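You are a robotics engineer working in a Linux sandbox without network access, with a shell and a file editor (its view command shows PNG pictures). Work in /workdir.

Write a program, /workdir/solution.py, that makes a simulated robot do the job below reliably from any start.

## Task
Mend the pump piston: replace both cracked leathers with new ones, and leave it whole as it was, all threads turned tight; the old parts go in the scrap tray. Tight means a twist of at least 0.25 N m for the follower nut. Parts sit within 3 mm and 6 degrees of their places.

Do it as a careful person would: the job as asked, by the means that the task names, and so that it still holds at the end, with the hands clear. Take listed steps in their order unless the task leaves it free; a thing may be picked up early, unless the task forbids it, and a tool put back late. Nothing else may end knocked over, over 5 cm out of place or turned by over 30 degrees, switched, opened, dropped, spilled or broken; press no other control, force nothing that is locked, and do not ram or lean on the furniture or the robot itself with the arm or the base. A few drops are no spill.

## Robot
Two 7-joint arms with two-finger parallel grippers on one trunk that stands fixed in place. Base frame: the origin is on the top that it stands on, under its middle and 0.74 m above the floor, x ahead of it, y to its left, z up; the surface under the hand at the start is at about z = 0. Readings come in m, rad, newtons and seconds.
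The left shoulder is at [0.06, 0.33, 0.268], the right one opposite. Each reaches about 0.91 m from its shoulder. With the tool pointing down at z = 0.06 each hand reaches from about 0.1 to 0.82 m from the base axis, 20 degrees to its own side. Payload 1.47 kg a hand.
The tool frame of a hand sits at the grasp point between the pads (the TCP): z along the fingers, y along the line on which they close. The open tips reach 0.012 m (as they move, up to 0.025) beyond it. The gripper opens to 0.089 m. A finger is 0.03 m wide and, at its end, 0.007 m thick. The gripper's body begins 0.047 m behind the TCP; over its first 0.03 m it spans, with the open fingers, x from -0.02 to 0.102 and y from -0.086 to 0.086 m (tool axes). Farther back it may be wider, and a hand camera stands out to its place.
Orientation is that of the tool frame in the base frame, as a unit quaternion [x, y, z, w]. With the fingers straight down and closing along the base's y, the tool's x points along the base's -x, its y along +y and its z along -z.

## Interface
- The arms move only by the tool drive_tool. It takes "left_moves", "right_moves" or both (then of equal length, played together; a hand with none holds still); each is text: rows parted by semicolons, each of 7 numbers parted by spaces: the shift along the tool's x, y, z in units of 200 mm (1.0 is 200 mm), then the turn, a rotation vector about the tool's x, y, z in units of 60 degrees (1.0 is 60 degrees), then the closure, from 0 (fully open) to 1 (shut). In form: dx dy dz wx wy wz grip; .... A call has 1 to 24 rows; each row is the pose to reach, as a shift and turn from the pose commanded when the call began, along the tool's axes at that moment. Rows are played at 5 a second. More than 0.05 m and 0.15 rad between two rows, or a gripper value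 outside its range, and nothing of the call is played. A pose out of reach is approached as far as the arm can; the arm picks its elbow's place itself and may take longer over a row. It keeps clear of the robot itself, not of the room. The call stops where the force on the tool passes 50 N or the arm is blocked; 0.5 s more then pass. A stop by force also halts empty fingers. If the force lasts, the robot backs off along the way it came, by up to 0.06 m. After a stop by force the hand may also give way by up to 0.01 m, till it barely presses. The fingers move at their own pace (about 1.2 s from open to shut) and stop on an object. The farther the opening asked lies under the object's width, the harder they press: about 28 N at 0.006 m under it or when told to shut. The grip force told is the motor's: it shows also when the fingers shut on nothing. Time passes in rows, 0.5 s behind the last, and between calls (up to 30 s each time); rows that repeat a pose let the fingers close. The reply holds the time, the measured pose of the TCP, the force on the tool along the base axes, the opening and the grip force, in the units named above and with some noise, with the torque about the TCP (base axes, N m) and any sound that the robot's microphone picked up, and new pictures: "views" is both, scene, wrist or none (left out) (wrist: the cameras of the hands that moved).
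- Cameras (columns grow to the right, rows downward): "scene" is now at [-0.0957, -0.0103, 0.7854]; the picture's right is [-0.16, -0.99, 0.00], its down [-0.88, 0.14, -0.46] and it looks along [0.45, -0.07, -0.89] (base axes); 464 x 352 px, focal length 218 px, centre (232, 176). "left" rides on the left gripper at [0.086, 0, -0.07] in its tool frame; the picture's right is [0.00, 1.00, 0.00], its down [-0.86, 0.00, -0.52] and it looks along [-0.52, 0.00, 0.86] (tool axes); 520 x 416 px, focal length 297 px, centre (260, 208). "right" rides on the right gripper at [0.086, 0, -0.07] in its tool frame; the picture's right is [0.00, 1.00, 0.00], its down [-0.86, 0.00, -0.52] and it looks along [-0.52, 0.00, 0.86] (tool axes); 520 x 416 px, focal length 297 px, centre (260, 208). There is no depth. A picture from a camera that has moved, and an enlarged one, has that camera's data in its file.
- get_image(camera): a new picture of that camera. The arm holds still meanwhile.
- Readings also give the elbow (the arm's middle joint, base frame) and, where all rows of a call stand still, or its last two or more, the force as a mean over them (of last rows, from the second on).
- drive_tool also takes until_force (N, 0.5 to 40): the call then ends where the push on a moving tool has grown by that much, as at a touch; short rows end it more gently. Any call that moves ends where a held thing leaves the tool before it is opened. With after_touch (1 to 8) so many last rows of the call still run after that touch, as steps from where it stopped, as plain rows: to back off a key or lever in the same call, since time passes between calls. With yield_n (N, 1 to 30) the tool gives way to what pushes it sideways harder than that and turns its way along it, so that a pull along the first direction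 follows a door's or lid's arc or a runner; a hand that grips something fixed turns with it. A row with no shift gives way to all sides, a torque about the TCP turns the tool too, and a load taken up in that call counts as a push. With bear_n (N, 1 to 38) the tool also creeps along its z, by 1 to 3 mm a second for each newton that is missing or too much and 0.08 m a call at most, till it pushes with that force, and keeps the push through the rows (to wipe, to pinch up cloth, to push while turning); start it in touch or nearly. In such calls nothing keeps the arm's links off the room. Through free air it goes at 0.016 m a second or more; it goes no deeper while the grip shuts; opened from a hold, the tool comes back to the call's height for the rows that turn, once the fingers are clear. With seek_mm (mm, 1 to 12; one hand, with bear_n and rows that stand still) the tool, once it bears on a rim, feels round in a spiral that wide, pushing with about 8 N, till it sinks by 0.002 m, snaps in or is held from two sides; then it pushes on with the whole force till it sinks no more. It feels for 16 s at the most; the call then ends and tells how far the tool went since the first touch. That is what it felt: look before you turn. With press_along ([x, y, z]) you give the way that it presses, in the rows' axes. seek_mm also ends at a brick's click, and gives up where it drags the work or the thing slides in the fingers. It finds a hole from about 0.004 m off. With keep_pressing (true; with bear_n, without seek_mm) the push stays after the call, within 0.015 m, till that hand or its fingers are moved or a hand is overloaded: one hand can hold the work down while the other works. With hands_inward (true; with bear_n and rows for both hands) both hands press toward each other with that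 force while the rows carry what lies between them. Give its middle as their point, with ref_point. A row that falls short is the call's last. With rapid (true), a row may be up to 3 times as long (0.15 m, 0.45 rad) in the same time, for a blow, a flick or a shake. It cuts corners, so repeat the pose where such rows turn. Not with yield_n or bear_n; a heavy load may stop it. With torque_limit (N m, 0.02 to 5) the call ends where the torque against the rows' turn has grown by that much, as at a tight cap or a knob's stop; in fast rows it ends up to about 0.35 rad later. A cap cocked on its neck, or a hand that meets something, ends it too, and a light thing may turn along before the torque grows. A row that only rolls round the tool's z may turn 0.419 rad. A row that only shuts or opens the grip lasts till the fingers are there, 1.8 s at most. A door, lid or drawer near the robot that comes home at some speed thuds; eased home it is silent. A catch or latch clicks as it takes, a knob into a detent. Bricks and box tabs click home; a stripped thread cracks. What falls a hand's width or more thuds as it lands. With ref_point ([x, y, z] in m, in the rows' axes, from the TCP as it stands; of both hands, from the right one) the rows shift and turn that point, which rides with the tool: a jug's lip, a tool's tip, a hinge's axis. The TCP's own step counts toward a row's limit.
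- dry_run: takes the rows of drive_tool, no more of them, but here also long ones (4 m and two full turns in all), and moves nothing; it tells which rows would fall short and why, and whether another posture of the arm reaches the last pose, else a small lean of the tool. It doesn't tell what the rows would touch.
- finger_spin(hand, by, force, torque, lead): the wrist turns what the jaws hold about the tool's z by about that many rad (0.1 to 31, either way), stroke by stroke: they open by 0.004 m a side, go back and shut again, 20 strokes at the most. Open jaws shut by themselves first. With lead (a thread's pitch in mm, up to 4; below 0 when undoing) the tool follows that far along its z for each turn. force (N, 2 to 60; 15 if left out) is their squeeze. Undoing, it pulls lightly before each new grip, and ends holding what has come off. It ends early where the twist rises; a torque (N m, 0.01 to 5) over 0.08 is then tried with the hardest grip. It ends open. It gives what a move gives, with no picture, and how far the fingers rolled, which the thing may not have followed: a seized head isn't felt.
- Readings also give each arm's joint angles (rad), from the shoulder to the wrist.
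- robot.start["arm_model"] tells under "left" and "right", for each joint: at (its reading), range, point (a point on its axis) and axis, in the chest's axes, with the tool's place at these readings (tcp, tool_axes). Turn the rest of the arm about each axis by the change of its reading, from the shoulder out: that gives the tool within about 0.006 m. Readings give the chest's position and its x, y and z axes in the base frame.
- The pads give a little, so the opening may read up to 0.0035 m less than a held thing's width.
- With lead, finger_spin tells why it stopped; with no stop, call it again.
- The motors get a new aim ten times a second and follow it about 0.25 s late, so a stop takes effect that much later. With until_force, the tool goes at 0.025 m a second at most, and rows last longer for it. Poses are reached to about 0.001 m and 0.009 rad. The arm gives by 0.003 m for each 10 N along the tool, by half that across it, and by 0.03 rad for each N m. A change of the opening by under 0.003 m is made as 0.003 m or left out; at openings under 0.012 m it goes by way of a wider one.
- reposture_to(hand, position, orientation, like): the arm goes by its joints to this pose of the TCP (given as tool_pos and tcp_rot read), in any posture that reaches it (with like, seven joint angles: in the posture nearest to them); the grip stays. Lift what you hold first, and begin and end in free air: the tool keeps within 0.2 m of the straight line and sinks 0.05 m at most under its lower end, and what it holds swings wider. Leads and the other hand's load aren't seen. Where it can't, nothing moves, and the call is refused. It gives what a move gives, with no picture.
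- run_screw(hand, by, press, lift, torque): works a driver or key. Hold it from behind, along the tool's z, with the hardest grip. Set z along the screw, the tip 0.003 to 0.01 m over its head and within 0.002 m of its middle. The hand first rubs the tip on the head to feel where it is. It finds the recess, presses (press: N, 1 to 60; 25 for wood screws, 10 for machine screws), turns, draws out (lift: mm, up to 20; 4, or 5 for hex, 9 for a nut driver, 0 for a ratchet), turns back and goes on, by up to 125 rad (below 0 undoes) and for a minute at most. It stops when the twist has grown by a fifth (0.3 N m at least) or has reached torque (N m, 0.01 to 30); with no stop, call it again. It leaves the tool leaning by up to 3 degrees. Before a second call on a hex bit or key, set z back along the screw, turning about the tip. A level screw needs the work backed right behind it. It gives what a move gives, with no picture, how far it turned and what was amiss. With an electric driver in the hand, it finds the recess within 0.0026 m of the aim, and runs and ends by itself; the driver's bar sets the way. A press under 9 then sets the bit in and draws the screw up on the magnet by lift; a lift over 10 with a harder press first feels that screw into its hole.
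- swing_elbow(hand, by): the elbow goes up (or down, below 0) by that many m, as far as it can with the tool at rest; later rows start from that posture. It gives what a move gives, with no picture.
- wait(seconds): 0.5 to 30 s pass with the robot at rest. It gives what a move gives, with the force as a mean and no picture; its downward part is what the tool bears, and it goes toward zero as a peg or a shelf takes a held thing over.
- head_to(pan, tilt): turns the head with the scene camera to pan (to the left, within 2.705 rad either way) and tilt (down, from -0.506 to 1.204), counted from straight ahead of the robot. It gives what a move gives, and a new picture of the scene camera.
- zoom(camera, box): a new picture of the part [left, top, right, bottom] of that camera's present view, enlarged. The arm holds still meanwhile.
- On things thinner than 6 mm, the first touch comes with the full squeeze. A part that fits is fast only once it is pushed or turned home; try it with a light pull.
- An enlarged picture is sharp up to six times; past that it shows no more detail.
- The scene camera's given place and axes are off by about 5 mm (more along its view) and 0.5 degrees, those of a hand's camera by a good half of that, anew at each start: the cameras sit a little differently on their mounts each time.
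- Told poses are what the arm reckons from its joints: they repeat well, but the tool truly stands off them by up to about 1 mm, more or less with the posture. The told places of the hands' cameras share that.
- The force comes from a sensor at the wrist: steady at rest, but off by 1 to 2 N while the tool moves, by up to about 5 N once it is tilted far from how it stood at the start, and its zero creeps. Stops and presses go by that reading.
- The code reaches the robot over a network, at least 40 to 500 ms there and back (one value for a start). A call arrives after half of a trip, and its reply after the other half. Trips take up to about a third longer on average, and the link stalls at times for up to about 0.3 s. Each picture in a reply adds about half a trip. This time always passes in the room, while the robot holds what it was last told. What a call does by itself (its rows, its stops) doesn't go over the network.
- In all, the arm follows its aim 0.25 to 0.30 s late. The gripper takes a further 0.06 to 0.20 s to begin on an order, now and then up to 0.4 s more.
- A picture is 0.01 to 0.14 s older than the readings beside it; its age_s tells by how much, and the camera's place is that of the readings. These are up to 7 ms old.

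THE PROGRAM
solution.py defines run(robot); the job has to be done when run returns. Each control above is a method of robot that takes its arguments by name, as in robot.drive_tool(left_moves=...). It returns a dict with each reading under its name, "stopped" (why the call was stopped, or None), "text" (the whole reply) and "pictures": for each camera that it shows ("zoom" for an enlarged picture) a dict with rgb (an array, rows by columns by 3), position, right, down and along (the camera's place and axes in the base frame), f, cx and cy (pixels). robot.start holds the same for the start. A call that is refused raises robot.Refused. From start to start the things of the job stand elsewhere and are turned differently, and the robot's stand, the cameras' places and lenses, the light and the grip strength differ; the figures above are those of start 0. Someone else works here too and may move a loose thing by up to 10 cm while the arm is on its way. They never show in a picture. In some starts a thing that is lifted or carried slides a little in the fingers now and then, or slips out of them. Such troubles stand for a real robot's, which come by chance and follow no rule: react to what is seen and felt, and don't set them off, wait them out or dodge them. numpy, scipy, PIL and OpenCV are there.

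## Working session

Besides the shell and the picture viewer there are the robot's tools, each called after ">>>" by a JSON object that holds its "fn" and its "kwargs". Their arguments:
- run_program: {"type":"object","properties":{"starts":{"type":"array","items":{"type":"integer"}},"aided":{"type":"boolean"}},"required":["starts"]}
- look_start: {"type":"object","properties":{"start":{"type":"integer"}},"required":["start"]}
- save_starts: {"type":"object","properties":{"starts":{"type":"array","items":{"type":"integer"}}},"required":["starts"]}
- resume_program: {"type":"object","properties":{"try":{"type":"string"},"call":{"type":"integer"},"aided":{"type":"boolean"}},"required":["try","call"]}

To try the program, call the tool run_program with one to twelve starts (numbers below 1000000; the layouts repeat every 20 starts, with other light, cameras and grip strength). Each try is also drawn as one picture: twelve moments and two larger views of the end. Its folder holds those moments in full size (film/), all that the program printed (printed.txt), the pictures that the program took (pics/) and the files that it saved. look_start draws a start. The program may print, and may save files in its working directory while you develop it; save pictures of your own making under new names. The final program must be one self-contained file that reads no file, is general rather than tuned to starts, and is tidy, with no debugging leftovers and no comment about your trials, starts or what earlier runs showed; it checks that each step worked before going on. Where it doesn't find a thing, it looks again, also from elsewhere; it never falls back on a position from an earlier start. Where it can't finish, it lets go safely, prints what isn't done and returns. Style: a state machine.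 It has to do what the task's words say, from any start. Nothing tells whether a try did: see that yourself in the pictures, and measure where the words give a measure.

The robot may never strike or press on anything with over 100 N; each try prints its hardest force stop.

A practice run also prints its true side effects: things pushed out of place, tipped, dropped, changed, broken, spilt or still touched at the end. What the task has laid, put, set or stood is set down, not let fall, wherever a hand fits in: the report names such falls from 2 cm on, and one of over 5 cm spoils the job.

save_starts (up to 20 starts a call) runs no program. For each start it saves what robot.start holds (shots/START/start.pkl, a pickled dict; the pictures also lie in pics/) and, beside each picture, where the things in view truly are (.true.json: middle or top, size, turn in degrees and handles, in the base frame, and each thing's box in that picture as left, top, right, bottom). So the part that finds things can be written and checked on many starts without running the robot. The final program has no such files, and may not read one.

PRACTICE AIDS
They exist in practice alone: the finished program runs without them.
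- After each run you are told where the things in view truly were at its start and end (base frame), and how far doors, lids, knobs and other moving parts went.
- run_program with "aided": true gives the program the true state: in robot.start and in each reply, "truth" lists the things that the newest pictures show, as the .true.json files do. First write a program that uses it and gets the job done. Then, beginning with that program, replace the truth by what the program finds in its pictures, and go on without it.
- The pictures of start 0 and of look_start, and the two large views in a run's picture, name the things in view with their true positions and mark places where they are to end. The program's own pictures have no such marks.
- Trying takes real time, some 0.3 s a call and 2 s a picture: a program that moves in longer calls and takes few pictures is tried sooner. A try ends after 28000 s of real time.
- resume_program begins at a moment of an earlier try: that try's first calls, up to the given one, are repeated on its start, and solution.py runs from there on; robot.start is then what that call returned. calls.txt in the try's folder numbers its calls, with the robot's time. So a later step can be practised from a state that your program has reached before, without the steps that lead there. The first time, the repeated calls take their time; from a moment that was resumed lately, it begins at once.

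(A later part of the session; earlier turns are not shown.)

```bash
cd /workdir && wc -l src/*.py && cat build.py dev.py && cat src/a_head.py src/b_vision.py
```

```text
   56 src/a_head.py
  222 src/b_vision.py
   78 src/c_find.py
  242 src/d_arm.py
  134 src/e_bench.py
  519 src/f_job.py
 1251 total
import sys, glob
parts=sorted(glob.glob('src/[a-y]_*.py'))
txt=''.join(open(p).read() for p in parts)
open('main.py','w').write(txt)
extra=''.join('\n\n'+open(p).read() for p in sys.argv[1:])
open('solution.py','w').write(txt+extra)
# ---- development log (not part of the final program)
import functools, traceback, time
np.set_printoptions(precision=4, suppress=True, linewidth=220)
LOG = open('log.txt', 'w')
CLOCK = [0.0, 0, 0]
def log(*a):
    print('%6.1f #%d p%d' % tuple(CLOCK), *a, file=LOG, flush=True)
class Spy:
    def __init__(s, robot): s._r = robot; s.start = robot.start; s.Refused = robot.Refused
    def __getattr__(s, name):
        fn = getattr(s._r, name)
        def call(**kw):
            r = fn(**kw); CLOCK[1] += 1; CLOCK[2] += len(r.get('pictures') or {})
            CLOCK[0] = r.get('clock', CLOCK[0])
            if name == 'dry_run':
                if 'every row' not in r['text']: log('    dry:', r['text'][:150])
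            elif r.get('stopped') or name == 'finger_spin' or 'sound' in r['text']:
                keys = ('clock', 'left_', 'right_', 'chest', 'head', 'right joints', 'left joints')
                log('   ', name, ' | '.join(l for l in r['text'].split('\n') if not l.startswith(keys)).replace('the force on the tool changed by as much as was asked', 'TOUCH').split('; the commanded pose')[0][:260])
            return r
        return call
def wrap_method(cls, name, after=None, before=False):
    fn = getattr(cls, name)
    @functools.wraps(fn)
    def w(self, *a, **k):
        if before: log('STATE', name, self.bench.held.name if self.bench.held else (self.wanted().name if self.wanted() else ''))
        try: r = fn(self, *a, **k)
        except Trouble as t:
            if before: log('  TROUBLE', t, [l.name for l in traceback.extract_tb(t.__traceback__) if l.name != 'w'])
            raise
        if after: log('  ', name, after(self, r, *a))
        return r
    setattr(cls, name, w)
def pl(p): return None if p is None else '(%.3f %.3f %.0f s%.2f)' % (p.x, p.y, np.degrees(p.yaw), p.score)
AFTER = dict(
    survey=lambda s, r: f'leaf {pl(s.bench.leaflet)} tray {pl(s.bench.tray)} plate {pl(s.bench.plate)} new {[p.top for p in s.bench.new]} {s.arm.side} {s.home_yaw}',
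    calibrate=lambda s, r: f'{s.arm.mount_error * 1000} stud {s.bench.stud}')
for n in ('survey calibrate unscrew pull_off lay_aside scrap fetch thread_on tighten inspect recover turn_over').split():
    if hasattr(Job, n): wrap_method(Job, n, AFTER.get(n), True)
wrap_method(Job, 'measure_held', lambda s, r: f'{s.held_top * 1000} tilt {np.degrees(s.held_axis[0]):.1f} base {s.holder.pose.to_base(s.held_top)} gap {s.holder.gap} F {s.holder.force}')
wrap_method(Job, 'plan', lambda s, r, *a: r and f'{a[0].side} yaw {np.degrees(r[0]):.0f} lean {r[1]} via {[np.round(p.position, 3).tolist() for p in r[2]]}')
wrap_method(Job, 'sight_on_piston', lambda s, r, *a: f'{r} {a[0].top}')
wrap_method(Bench, 'find_part', lambda s, r, *a: f'{a[1].name} {r} {a[1].top}')
wrap_method(Bench, 'find_tray', lambda s, r, *a: f'{r} {pl(s.tray)}')
_fit = fit_ring
def fit_ring(view, shape, top, axis, freedoms):
    f = _fit(view, shape, top, axis, freedoms)
    if len(freedoms) > 2 or freedoms[0][2] > 0.004: log('      fit s%.2f' % f.support, 'd', np.round((f.top - top) * 1000, 2), 'col', np.round(np.median(f.colour, 0), 2))
    return f
def run(robot):
    t = time.time()
    try: Job(Spy(robot)).run()
    except Exception: log(traceback.format_exc()); raise
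    log('END real %.0f s' % (time.time() - t))
"""Mend the pump piston.

The follower nut comes off, the two cracked leathers go to the scrap tray, the stack is
built up again (leather, spacer, leather, nut) and the nut is turned tight.
Lengths are in m and angles in rad, in the base frame unless said otherwise.
"""
import itertools
from dataclasses import dataclass, replace

import cv2
import numpy as np
from scipy.ndimage import map_coordinates
from scipy.optimize import least_squares
from scipy.spatial.transform import Rotation

UP = np.array([0.0, 0.0, 1.0])
MM = 0.001


# ------------------------------------------------------------------ the things of the job

@dataclass(frozen=True)
class Shape:
    """A ring, told by its rims as (radius, depth under the top face), from the top down."""
    outer: tuple
    inner: tuple
    post: float = 0.0           # how far the stud stands out of its hole

    @property
    def radius(self):
        return max(radius for radius, _ in self.outer)

    @property
    def height(self):
        return self.outer[-1][1]


def shape_in_mm(outer, inner):
    return Shape(*(tuple((r * MM, d * MM) for r, d in rims) for rims in (outer, inner)))


LEATHER = shape_in_mm([(22.7, 0), (25.4, 16)], [(10.3, 0), (10.3, 4)])
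SPACER = shape_in_mm([(19.9, 0), (21.5, 1.6), (21.0, 27)], [(10.4, 0), (10.4, 27)])
NUT = shape_in_mm([(20.1, 0), (20.8, 16)], [(10.25, 0), (10.25, 16)])
NUT_ON_STUD = shape_in_mm([(20.1, 0)], [(10.25, 0), (8.4, 4), (6.0, 4)])
STUD = shape_in_mm([(8.4, 0), (9.9, 1.5)], [(6.0, 0)])

STUD_TOP = 0.147
SEATS = (0.104, 0.131, 0.135, 0.151)    # top faces on the piston: leather, spacer, leather, nut
TRAY_FLOOR = 0.004
TIGHT = 0.25                            # N m asked for
TIGHTEN_TO = 0.40                       # N m aimed at


class Trouble(Exception):
    """A step did not work as it should."""


# ------------------------------------------------------------------ seeing

class View:
    """A picture and its camera. Colours are log brightness, log red/green and log green/blue."""

    def __init__(self, picture, position=None):
        self.logs = np.log(np.asarray(picture['rgb'], np.float32)[..., :3] + 12)
        red, green, blue = np.moveaxis(self.logs, 2, 0)
        self.colour = np.dstack([self.logs.mean(2), red - green, green - blue])
        self.position = np.array(picture['position'] if position is None else position, float)
        self.axes = np.array([picture['right'], picture['down'], picture['along']], float)
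        self.f = picture['f']
        self.middle = np.array([picture['cx'], picture['cy']]) - 0.5
        self.size = np.array(self.logs.shape[1::-1])

    def project(self, points):
        local = (np.asarray(points) - self.position) @ self.axes.T
        return self.middle + self.f * local[..., :2] / np.maximum(local[..., 2:], 0.01)

    def shows(self, points):
        pixels = self.project(points)
        return np.all((pixels >= 0) & (pixels <= self.size - 1), axis=-1)

    def scale_at(self, point):
        """Pixels to the metre at that point."""
        return self.f / max((point - self.position) @ self.axes[2], 0.03)

    def box_round(self, point, half):
        """The part of the picture that shows so much to each side of a point."""
        reach = np.clip(half * self.scale_at(point) / self.size[1], 0.09, 0.5) * self.size
        middle = np.clip(self.project(point), reach, self.size - reach)
        return [int(round(edge)) for edge in (*(middle - reach), *(middle + reach))]

    def sample(self, image, points):
        """The image's values at these points; zero where the picture does not reach."""
        column, row = np.moveaxis(np.rint(self.project(points)).astype(int), -1, 0)
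        inside = (column >= 0) & (column < self.size[0]) & (row >= 0) & (row < self.size[1])
        values = image[row * inside, column * inside]
        return values * (inside if image.ndim == 2 else inside[..., None])

    def flatten(self, image, xs, ys, z):
        """The image as it lies on the level plane at height z, x along the rows."""
        grid = np.stack(np.broadcast_arrays(xs[:, None], ys[None, :], z), -1)
        pixels = self.project(grid).astype(np.float32)
        flat = cv2.remap(image, pixels[..., 0], pixels[..., 1], cv2.INTER_LINEAR,
                         borderMode=cv2.BORDER_REPLICATE)
        return flat, self.shows(grid)

    def balance(self, around):
        """Count colours from that of the table top round this place."""
        steps = np.linspace(-0.2, 0.2, 41)
        flat, shown = self.flatten(self.colour, around[0] + steps, around[1] + steps, 0.0)
        pool = flat[shown] if shown.sum() > 50 else self.colour.reshape(-1, 3)
        plain = (pool[:, 0] > np.percentile(pool[:, 0], 90) - 0.7) & (np.abs(pool[:, 1] - 0.08) < 0.2)
        self.table = np.median(pool[plain] if plain.any() else pool, axis=0)
        self.colour = self.colour - self.table
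        return self


def ramp(value, zero, one):
    return np.clip((value - zero) / (one - zero), 0, 1)


def orange(colour):
    return ramp(colour[..., 1], 0.12, 0.24) * ramp(colour[..., 2], 0.05, 0.15) \
        * ramp(colour[..., 2] - colour[..., 1], 0.22, 0.10)


def brass(colour):
    return ramp(colour[..., 2], 0.15, 0.30) * ramp(colour[..., 2] - colour[..., 1], 0.0, 0.15)


def grey(colour):
    return ramp(colour[..., 1], 0.16, 0.08) * ramp(colour[..., 1], -0.22, -0.14) * ramp(colour[..., 2], 0.12, 0.02)


def dark(colour):
    return ramp(colour[..., 0], -0.3, -0.6) * grey(colour)


def green(colour):
    return ramp(colour[..., 1], -0.08, -0.17)


def white(colour):
    return ramp(colour[..., 0], 0.05, 0.3) * ramp(np.abs(colour[..., 1]), 0.25, 0.15)


def edge_field(image, blur):
    """Strength and way of the edges, as the cosine and sine of twice the gradient's angle."""
    smooth = cv2.GaussianBlur(image, (0, 0), blur)
    along_x, along_y = (cv2.Sobel(smooth, cv2.CV_32F, *order) for order in ((1, 0), (0, 1)))
    xx, yy, xy = (along_x ** 2).sum(2), (along_y ** 2).sum(2), (along_x * along_y).sum(2)
    power = xx + yy
    return np.dstack([xx - yy, 2 * xy]) / (power + 6 * np.median(power) + 1e-4)[..., None]


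def visible_rims(shape, eye):
    """Points of a ring's rims that are seen from eye, and points a little farther round."""
    points, onward = [], []
    for rims, side in ((shape.outer, 1), (shape.inner, -1)):
        for radius, depth in rims:
            angle = np.linspace(0, 2 * np.pi, int(24 + 2000 * radius), endpoint=False)
            ring, beside = (np.stack(np.broadcast_arrays(radius * np.cos(a), radius * np.sin(a), -depth), -1)
                            for a in (angle, angle + 0.01))
            seen = np.ones(len(ring), bool)
            for other, level in rims:
                if level < depth:
                    crossing = ring + (eye - ring) * (depth - level) / (eye[2] + depth)
                    seen &= side * (np.hypot(crossing[:, 0], crossing[:, 1]) - other) > 0.6 * MM
            if shape.post > 0:
                for share in np.linspace(0, 1, 12):
                    crossing = ring + (eye - ring) * (depth + share * shape.post) / (eye[2] + depth)
                    seen &= np.hypot(crossing[:, 0], crossing[:, 1]) > STUD.radius
            points.append(ring[seen])
            onward.append(beside[seen])
    return np.concatenate(points), np.concatenate(onward)


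def unit(vector):
    return vector / np.maximum(np.linalg.norm(vector, axis=-1, keepdims=True), 1e-12)


def tilt_onto(start, end):
    """The least turn that takes one direction to another."""
    hinge = np.cross(start, end)
    if np.linalg.norm(hinge) < 1e-9:
        hinge = np.cross(start, [0.6, 0.8, 0.0])
    return Rotation.from_rotvec(unit(hinge) * np.arccos(np.clip(np.dot(start, end), -1, 1)))


@dataclass
class Fit:
    top: np.ndarray
    axis: np.ndarray
    support: float
    colour: np.ndarray


def fit_ring(view, shape, top, axis, freedoms):
    """Fit a ring's rims to a picture.

    top is the middle of its top face and axis stands out of that face. Each freedom is
    (shift, turn, reach, step): a way in which the ring may lie off, and how far to search.
    """
    frame = tilt_onto(UP, axis)
    shifts, turns = (np.array([freedom[k] for freedom in freedoms], float) for k in (0, 1))
    scale = view.scale_at(top)

    def pose(amounts):
        return top + amounts @ shifts, Rotation.from_rotvec(amounts @ turns) * frame

    def rims_at(amounts):
        origin, turn = pose(amounts)
        return visible_rims(shape, turn.inv().apply(view.position - origin))

    def pixels(amounts, points):
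        origin, turn = pose(amounts)
        return view.project(origin[..., None, :] + points @ np.swapaxes(turn.as_matrix(), -1, -2))

    def across(amounts, rims):
        spots = pixels(amounts, rims[0])
        return spots, unit(pixels(amounts, rims[1]) - spots)[..., ::-1] * [1, -1]

    def agreement(edges, amounts, rims):
        spots, normal = across(amounts, rims)
        column, row = np.moveaxis(np.clip(np.rint(spots), 0, view.size - 1).astype(int), -1, 0)
        found = edges[row, column]
        return found[..., 0] * (normal[..., 0] ** 2 - normal[..., 1] ** 2) \
            + found[..., 1] * 2 * normal[..., 0] * normal[..., 1]

    coarse = edge_field(view.logs, max(0.8, 0.45 * MM * scale))
    grid = np.array(list(itertools.product(*(np.arange(-round(reach / step), round(reach / step) + 1) * step
                                             for _, _, reach, step in freedoms))))
    rims = rims_at(np.zeros(len(freedoms)))
    scores = np.concatenate([agreement(coarse, batch, rims).mean(-1)
                             for batch in np.array_split(grid, 1 + len(grid) // 1500)])
    amounts = grid[np.argmax(scores)]

    blur = max(0.7, 0.14 * MM * scale)
    smooth = np.moveaxis(cv2.GaussianBlur(view.logs, (0, 0), blur), 2, 0)
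    steps = np.array([freedom[3] for freedom in freedoms])
    for window in np.maximum(np.array([1.2, 0.8, 0.5, 0.35]) * MM * scale, 1.5):
        rims = rims_at(amounts)
        spots, normal = across(amounts, rims)
        offsets = np.linspace(-window, window, 25)
        line = spots[:, None] + offsets[None, :, None] * normal[:, None]
        rise = sum((map_coordinates(channel, (line + 0.7 * normal[:, None]).T[::-1], order=1, mode='nearest')
                    - map_coordinates(channel, (line - 0.7 * normal[:, None]).T[::-1], order=1, mode='nearest')) ** 2
                   for channel in smooth).T ** 0.5
        peak = np.argmax(rise, axis=1)
        strength = rise.max(1)
        weight = np.sqrt(strength / (strength + 0.05)) * (peak > 0) * (peak < len(offsets) - 1)
        edge = spots + offsets[peak, None] * normal
        before = amounts

        def misfit(change):
            gaps = ((pixels(before + change * steps, rims[0]) - edge) * normal).sum(1)
            return np.concatenate([weight * gaps / (0.25 * window), 0.3 * change])

        amounts = before + steps * least_squares(misfit, np.zeros(len(steps)), loss='cauchy', diff_step=None).x

    origin, turn = pose(amounts)
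    support = agreement(edge_field(view.logs, 1.3 * blur), amounts, rims_at(amounts)).mean()
    angle = np.linspace(0, 2 * np.pi, 60)
    middle = (shape.outer[0][0] + shape.inner[0][0]) / 2
    face = origin + turn.apply(np.stack([middle * np.cos(angle), middle * np.sin(angle), 0 * angle], -1))
    return Fit(origin, turn.apply(UP), float(support), view.sample(view.colour, face))


def shift(way, reach, step=MM):
    return way, (0, 0, 0), reach, step


def tilt(hinge, reach, step=0.06):
    return (0, 0, 0), hinge, reach, step


def sliding(reach):
    return [shift((1, 0, 0), reach), shift((0, 1, 0), reach)]
```

```bash
cd /workdir && cat src/c_find.py src/d_arm.py
```

```text
def spot_rings(view, shape, tint, z, around, reach, count=6):
    """Likely places of a level ring whose top face is at height z, the best first."""
    cell = 1.5 * MM
    steps = np.arange(-reach - 0.03, reach + 0.03, cell)
    xs, ys = around[0] + steps, around[1] + steps
    logs, shown = view.flatten(view.logs, xs, ys, z)
    colour, _ = view.flatten(view.colour, xs, ys, z)
    edges = edge_field(logs, 0.8) * shown[..., None]
    row, column = np.mgrid[-20:21, -20:21] * cell
    distance, twice = np.hypot(row, column), 2 * np.arctan2(row, column)
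    hole, face = shape.inner[0][0], shape.outer[0][0]

    def mean_over(image, mask, factor=1.0):
        return cv2.filter2D(image.astype(np.float32), -1, (mask * factor / mask.sum()).astype(np.float32))

    def roundness(radius):
        rim = np.exp(-((distance - radius) / cell) ** 2)
        return mean_over(edges[..., 0], rim, np.cos(twice)) + mean_over(edges[..., 1], rim, np.sin(twice))

    tinted = mean_over(tint(colour) * shown, (distance > hole + 2 * MM) & (distance < face - 2 * MM))
    score = np.maximum(roundness(hole) + roundness((face + shape.radius) / 2), 0) / 2 * tinted
    score *= np.hypot(steps[:, None], steps[None, :]) <= reach
    places = []
    while len(places) < count and score.max() > 0.12:
        i, j = np.unravel_index(np.argmax(score), score.shape)
        places.append(np.array([xs[i], ys[j], z]))
        score[max(i - 12, 0):i + 13, max(j - 12, 0):j + 13] = 0
    return places


@dataclass
class Placing:
    """Where a thing stands on the table, and how well a picture bears that out."""
    x: float
    y: float
    yaw: float
    score: float = 1.0

    def to_base(self, points):
        return Rotation.from_euler('z', self.yaw).apply(points) + [self.x, self.y, 0]

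    def to_own(self, points):
        return Rotation.from_euler('z', -self.yaw).apply(np.asarray(points) - [self.x, self.y, 0])


def fit_outline(view, image, outline, start, reach, swing, step):
    """Place a flat quadrilateral so that the image is high just inside it and low just outside."""
    corners = np.array(outline, float)
    sides = np.roll(corners, -1, 0) - corners
    inward = unit(np.roll(sides, -1, 0))
    along = np.linspace(0.1, 0.9, 9)[:, None, None]
    lever = np.abs(corners[:, :2]).max()
    best = start
    while True:
        inside, outside = ((corners + along * sides + way * 0.8 * step * inward).reshape(-1, 3) for way in (1, -1))
        spread = np.arange(-round(reach / step), round(reach / step) + 1) * step
        places = np.stack(np.meshgrid(best.x + spread, best.y + spread, [0.0]), -1).reshape(-1, 1, 3)
        tried = []
        for yaw in best.yaw + np.linspace(-swing, swing, 2 * int(np.ceil(swing * lever / step)) + 1):
            turn = Rotation.from_euler('z', yaw)
            contrast = view.sample(image, places + turn.apply(inside)) - view.sample(image, places + turn.apply(outside))
            scores = (contrast * view.shows(places + turn.apply(outside))).mean(1)
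            tried.append(Placing(*places[np.argmax(scores), 0, :2], yaw, scores.max()))
        best = max(tried, key=lambda placing: placing.score)
        if step < 2.5 * MM or step * view.scale_at(best.to_base(corners).mean(0)) < 2.0:
            return best
        reach, swing, step = 1.5 * step, 1.5 * step / lever, step / 2


def level_outline(length, width, z):
    return [(a * length / 2, b * width / 2, z) for a, b in ((-1, -1), (1, -1), (1, 1), (-1, 1))]


TRAY_RIM = level_outline(0.160, 0.110, 0.028)
PLATE_TOP = level_outline(0.140, 0.080, 0.010)
LEAFLET_SHEET = [(0, -0.21, 0), (0.134, -0.21, 0.265), (0.134, 0.21, 0.265), (0, 0.21, 0)]


# ------------------------------------------------------------------ moving

DOWN = Rotation.from_quat([0, 1, 0, 0])
FULL_GAP = 0.0889


def wrap(angle):
    return (angle + np.pi) % (2 * np.pi) - np.pi


def pointing_down(yaw, lean=0.0):
    return Rotation.from_euler('z', yaw) * DOWN * Rotation.from_euler('y', lean)


def tip_length(gap):
    """How far the finger tips stand out beyond the TCP at this opening."""
    return np.interp(gap, (0.018, 0.036, 0.053, 0.071, 0.089), (0.0255, 0.0247, 0.0226, 0.0188, 0.0125))


@dataclass
class Pose:
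    position: np.ndarray
    turn: Rotation

    @property
    def yaw(self):
        _, _, z, w = (self.turn * DOWN.inv()).as_quat()
        return wrap(2 * np.arctan2(z, w))

    @property
    def slant(self):
        return (Rotation.from_euler('z', -self.yaw) * self.turn * DOWN.inv()).as_rotvec()

    def raised(self, by):
        return Pose(self.position + by * UP, self.turn)

    def at_height(self, z):
        return self.raised(z - self.position[2])

    def to_base(self, points):
        return self.position + self.turn.apply(points)

    def to_tool(self, points):
        return self.turn.inv().apply(points - self.position)


def between(start, end, swing, shares):
    """Poses along the straight line, the yaw changing by swing on the way."""
    yaw, first, last = start.yaw, start.slant, end.slant
    return [Pose(start.position + share * (end.position - start.position),
                 Rotation.from_euler('z', yaw + share * swing)
                 * Rotation.from_rotvec(first + share * (last - first)) * DOWN) for share in shares]


class Arm:
    """One arm with its hand and its camera."""

    def __init__(self, robot, side):
        self.robot, self.side = robot, side
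        self.outward = 1 if side == 'left' else -1
        self.read(robot.start)
        self.closure = 1 - min(self.gap, FULL_GAP) / FULL_GAP
        self.model = {key: np.array(value, float) for key, value in robot.start['arm_model'][side].items()}
        self.chest = np.array(robot.start['chest position'])
        picture = robot.start['pictures'][side]
        self.lens = View(picture, self.pose.to_tool(np.array(picture['position'])))
        self.lens.axes = self.pose.turn.inv().apply(self.lens.axes)
        self.mount_error = np.zeros(6)
        self.table_colour = np.zeros(3)
        self.parked = False

    def read(self, reply):
        def reading(name):
            return np.array(reply[f'{self.side}_{name}'], float)

        self.pose = Pose(reading('tool_pos'), Rotation.from_quat(reading('tcp_rot')))
        self.gap = float(reading('finger_gap'))
        self.force, self.torque = reading('contact_force'), reading('ft_torque')
        self.joints = reading('joint angles')
        return reply

    def rows(self, poses):
        """The poses as rows for drive_tool; turns run on past half a circle without a jump."""
        rows, last = [], np.array([0.0, 0.0, 0.0, 1.0])
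        for pose in poses:
            quaternion = (self.pose.turn.inv() * pose.turn).as_quat()
            last = quaternion if quaternion @ last >= 0 else -quaternion
            turn = unit(last[:3]) * 2 * np.arctan2(np.linalg.norm(last[:3]), last[3])
            numbers = [*self.pose.to_tool(pose.position) / 0.2, *turn / np.radians(60), self.closure]
            rows.append(' '.join(f'{number:.5f}' for number in numbers))
        return {f'{self.side}_moves': '; '.join(rows)}

    def drive(self, poses, **options):
        self.parked = False
        return self.read(self.robot.drive_tool(**self.rows(poses), **options))['stopped']

    def tool_at(self, joints):
        model = self.model
        position, turn = model['tcp'], Rotation.from_matrix(model['tool_axes'].T)
        for point, axis, change in reversed(list(zip(model['point'], model['axis'], joints - model['at']))):
            step = Rotation.from_rotvec(axis * change)
            position, turn = point + step.apply(position - point), step * turn
        return Pose(position + self.chest, turn)

    def upright_posture(self, pose):
        """The joint angles that reach a pose with the elbow straight up."""
        x, y, _ = pose.position - self.model['point'][0]
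        bearing = -self.outward * np.arctan2(y, x)
        guess = np.array([bearing, 0, 0, 1.6, 0, 1.4, wrap(bearing + self.outward * pose.yaw - np.pi)])

        def misfit(joints):
            tool = self.tool_at(joints)
            return np.concatenate([100 * (tool.position - pose.position), 20 * (tool.turn.inv() * pose.turn).as_rotvec(), joints[2:3]])

        return least_squares(misfit, guess).x

    def wrist_at(self, pose):
        """About where the last joint will stand at this pose."""
        return wrap(self.joints[-1] - wrap(pose.yaw - self.pose.yaw))

    def swing(self, start, end):
        """The change of yaw between two poses that keeps the last joint off its ends."""
        change = wrap(end.yaw - start.yaw)
        return change if abs(change) < 0.3 else self.wrist_at(start) - self.wrist_at(end)

    def sweep(self, route, shares):
        legs = zip([self.pose, *route], route)
        return [pose for start, end in legs for pose in between(start, end, self.swing(start, end), shares)]

    def can_follow(self, route):
        try:
            return 'every row is in reach' in self.robot.dry_run(**self.rows(self.sweep(route, (0.33, 0.67, 1))))['text']
        except self.robot.Refused:
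            return False

    def glide(self, goal, step, **options):
        """Go straight to goal in rows of that step at most. Returns why it stopped, if it did."""
        for _ in range(12):
            swing = self.swing(self.pose, goal)
            turn = abs(swing) + np.linalg.norm(goal.slant - self.pose.slant)
            needed = max(np.linalg.norm(goal.position - self.pose.position) / step, turn / 0.13, 1)
            ease = [0.3, 0.65] if needed > 2 and step > 0.01 else []
            lengths = np.cumsum([*ease, *[1] * int(np.ceil(needed - 2 * sum(ease))), *ease[::-1]])
            poses = between(self.pose, goal, swing, lengths / lengths[-1])
            stopped = self.drive(poses[:22], **options)
            if stopped or len(poses) <= 22:
                return stopped
        return 'it gets no nearer'

    def move(self, goal, step=0.035, **options):
        stopped = self.glide(goal, step, **options)
        if stopped:
            raise Trouble(stopped.split(';')[0])
        if np.linalg.norm(goal.position - self.pose.position) > 6 * MM \
                or (self.pose.turn.inv() * goal.turn).magnitude() > 0.06:
            raise Trouble(f'the {self.side} arm fell short of its goal')

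    def settle(self, goal, within=0.3 * MM):
        """Work off the little that a move leaves over."""
        for _ in range(4):
            miss = goal.position - self.pose.position
            if np.hypot(miss[0], miss[1]) < within and abs(miss[2]) < 2.5 * within:
                return
            self.move(goal)

    def open_to(self, gap):
        self.closure = float(np.clip(1 - gap / FULL_GAP, 0, 1))
        self.drive([self.pose] * 2)

    def shut(self):
        self.closure = 1.0
        self.drive([self.pose] * 3)

    def spin(self, **options):
        reply = self.read(self.robot.finger_spin(hand=self.side, **options))
        self.closure = 1 - min(self.gap, FULL_GAP) / FULL_GAP
        return reply['stopped'] or ''

    def park(self):
        """Up and out to its own side, clear of the work and of the scene camera's view."""
        if self.parked:
            return
        if self.pose.position[2] < 0.33:
            self.glide(self.pose.at_height(0.33), 0.035)
        x, y, _ = self.pose.position
        rest = Pose(np.array([0.25, 0.32 * self.outward, 0.55]), pointing_down(self.outward))
        for position in (np.array([np.clip(x, 0.25, 0.33), y, 0.45]), rest.position):
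            self.glide(Pose(position, self.pose.turn), 0.04)
        try:
            self.read(self.robot.reposture_to(hand=self.side, position=rest.position.tolist(),
                                              orientation=rest.turn.as_quat().tolist(),
                                              like=[1.15, -0.7, -0.31, 1.51, -0.27, 2.29, -1.4]))
        except self.robot.Refused:
            self.glide(rest, 0.04)
        self.parked = True

    def view_of(self, picture):
        """A picture of the hand's camera, placed by the tool's reading and the camera's learnt mount."""
        view = View(picture)
        position, axes = remount(self.lens.position, self.lens.axes, self.mount_error)
        view.position, view.axes = self.pose.to_base(position), self.pose.turn.apply(axes)
        return view

    def look(self):
        view = self.view_of(self.robot.get_image(camera=self.side)['pictures'][self.side])
        self.table_colour = view.balance(self.pose.position).table
        return view

    def look_closely(self, point, half=0.04):
        box = self.lens.box_round(self.pose.to_tool(point), half)
        view = self.view_of(self.robot.zoom(camera=self.side, box=box)['pictures']['zoom'])
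        view.colour -= self.table_colour
        return view


def remount(position, axes, error):
    """A camera's place and axes, put right by a shift and a turn in its own axes."""
    return position + error[:3] @ axes, Rotation.from_rotvec(error[3:]).as_matrix().T @ axes


def hand_points(gap):
    """Points on the outside of the fingers, the gripper and its camera, in the tool frame."""
    tip, half = tip_length(gap), gap / 2
    flank = ((tip, half), (tip, half + 0.007), (tip - 0.012, half + 0.011), (tip - 0.025, half + 0.014),
             (tip - 0.040, half + 0.020), (-0.035, half + 0.035))
    points = [(x, way * y, z) for z, y in flank for way in (1, -1) for x in (-0.015, 0, 0.015)]
    for z, back in ((-0.047, -0.02), (-0.077, -0.04), (-0.11, -0.04), (-0.15, -0.045), (-0.2, -0.045)):
        points += [(x, y, z) for x in np.linspace(back, 0.102, 8) for y in np.linspace(-0.086, 0.086, 11)]
    return np.array(points)


def box_distance(points, placing, length, width, top, at=(0, 0)):
    x, y, z = placing.to_own(points).T
    beyond = np.abs(x - at[0]) - length / 2, np.abs(y - at[1]) - width / 2, z - top
    return np.linalg.norm(np.maximum(beyond, 0), axis=0)


def post_distance(points, middle, radius, top):
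    beyond = np.linalg.norm(points[:, :2] - middle[:2], axis=1) - radius, points[:, 2] - top
    return np.linalg.norm(np.maximum(beyond, 0), axis=0)
```

```bash
cd /workdir && cat src/e_bench.py
```

```text
# ------------------------------------------------------------------ what is known of the table

@dataclass(eq=False)
class Part:
    name: str
    shape: Shape
    tint: object                # how like its own colour a pixel is
    grip_depth: float           # of the finger tips under its top face
    scrap: bool = False
    top: np.ndarray = None      # middle of the top face, where it was last seen
    missing: bool = False

    @property
    def width(self):
        return 2 * self.shape.radius


class Bench:
    """The things on the table, as far as the pictures have shown them."""

    def __init__(self):
        self.leaflet = self.tray = self.plate = self.stud = None
        self.old = [Part(f'{which} cracked leather', LEATHER, dark, 14 * MM, scrap=True) for which in ('lower', 'upper')]
        self.new = [Part(f'{which} new leather', LEATHER, orange, 13.5 * MM, missing=True) for which in ('lower', 'upper')]
        self.spacer = Part('spacer', SPACER, grey, 21 * MM)
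        self.nut = Part('follower nut', NUT, brass, 13 * MM)
        self.parts = [*self.old, *self.new, self.spacer, self.nut]
        self.stack = [self.old[0], self.spacer, self.old[1], self.nut]
        self.mended = [self.new[0], self.spacer, self.new[1], self.nut]
        self.held = None
        self.scrapped = []

    @property
    def stripped(self):
        return not any(part.scrap for part in self.stack)

    def on_axis(self, z):
        return np.array([self.stud[0], self.stud[1], z])

    def round_stud(self, shape, top):
        """The shape as it looks at that place: on the piston the stud hides some of it."""
        on_piston = np.linalg.norm(top[:2] - self.stud[:2]) < 5 * MM
        return replace(shape, post=STUD_TOP - top[2]) if on_piston else shape

    def loose(self):
        return [part for part in self.parts if part is not self.held and part not in self.stack and not part.missing]

    def clearance(self, points, apart_from=None):
        """How near these points come to anything that stands on the table."""
        distances = [post_distance(points, part.top, part.shape.radius, part.top[2])
                     for part in self.loose() if part is not apart_from]
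        if self.plate:
            distances += [box_distance(points, self.plate, 0.140, 0.080, 0.012),
                          box_distance(points, self.plate, 0.090, 0.058, 0.045),
                          post_distance(points, self.stud, 0.026, 0.158)]
        if self.tray:
            for way in (1, -1):
                distances += [box_distance(points, self.tray, 0.160, 0.005, 0.028, (0, way * 0.0525)),
                              box_distance(points, self.tray, 0.005, 0.110, 0.028, (way * 0.0775, 0))]
        if self.leaflet:
            x, _, z = self.leaflet.to_own(points).T
            before_sheet = 0.9 * (-x) + 0.42 * z
            distances.append(np.maximum(before_sheet, box_distance(points, self.leaflet, 0.2, 0.42, 0.268, (0.1, 0))) - 0.008)
        else:
            distances.append(points[:, 2] - 0.27)
        return min(distance.min() for distance in distances)

    def sheet_mask(self, view):
        """Zero where the leaflet is in the picture: its drawings are no parts."""
        mask = np.ones(view.size[::-1], np.float32)
        if self.leaflet:
            corners = view.project(self.leaflet.to_base(LEAFLET_SHEET))
            cv2.fillConvexPoly(mask, np.rint(corners).astype(np.int32), 0)
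        return mask

    def find_leaflet(self, view):
        found = fit_outline(view, white(view.colour), LEAFLET_SHEET, Placing(0.35, 0, 0), 0.4, 1.4, 0.02)
        if found.score > 0.3:
            self.leaflet = found

    def find_tray(self, view):
        start, reach = (self.tray, 0.13) if self.tray else (Placing(0.3, 0, 0), 0.6)
        found = fit_outline(view, green(view.colour), TRAY_RIM, start, reach, np.pi / 2, 0.016)
        floor = found.to_base([(x, y, 0.02) for x in np.linspace(-0.07, 0.07, 9) for y in np.linspace(-0.045, 0.045, 7)])
        if found.score < 0.45 or view.sample(green(view.colour), floor).mean() < 0.45:
            return False
        for part in self.scrapped:
            part.top = found.to_base(self.tray.to_own(part.top))
        self.tray = found
        return True

    def find_piston(self, view):
        off_sheet = self.sheet_mask(view)
        start, reach = (self.plate, 0.03) if self.plate else (Placing(0.3, 0, 0), 0.5)
        plate = fit_outline(view, orange(view.colour) * off_sheet, PLATE_TOP, start, reach, np.pi / 2, 0.012)
        if plate.score < 0.35:
            return
        nuts = self.rings(view, NUT_ON_STUD, brass, SEATS[-1], (plate.x, plate.y), 0.03)
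        if nuts:
            self.stud = nuts[0].top - (SEATS[-1] - STUD_TOP) * UP
            self.plate = Placing(self.stud[0], self.stud[1], plate.yaw)

    def rings(self, view, shape, tint, z, around, reach):
        """The level rings of one kind that a picture shows, the clearest first."""
        off_sheet = self.sheet_mask(view)
        fits = [fit_ring(view, shape, place, UP, sliding(3 * MM))
                for place in spot_rings(view, shape, tint, z, around, reach) if view.sample(off_sheet, place) > 0]
        return sorted((fit for fit in fits if is_like(fit, tint)), key=lambda fit: -fit.support)

    def find_part(self, view, part, reach):
        """Look for a loose part round its last place, leaving out the other parts' places."""
        around = self.stud if part.top is None else part.top
        if not part.missing:
            fit = fit_ring(view, part.shape, part.top, UP, sliding(12 * MM))
            if is_like(fit, part.tint):
                part.top = fit.top
                return True
        taken = [other.top for other in self.loose() if other is not part and other.tint is part.tint]
        for fit in self.rings(view, part.shape, part.tint, part.shape.height, around, reach):
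            if all(np.linalg.norm(fit.top[:2] - place[:2]) > 0.03 for place in [self.stud, *taken]):
                part.top, part.missing = fit.top, False
                return True
        return False


def is_like(fit, tint):
    return fit.support > 0.5 and tint(fit.colour).mean() > 0.5


def disc(middle, radius):
    x, y = np.mgrid[-1:1:13j, -1:1:13j].reshape(2, -1)
    return middle + radius * np.stack([x, y, 0 * x], -1)[np.hypot(x, y) <= 1]
```

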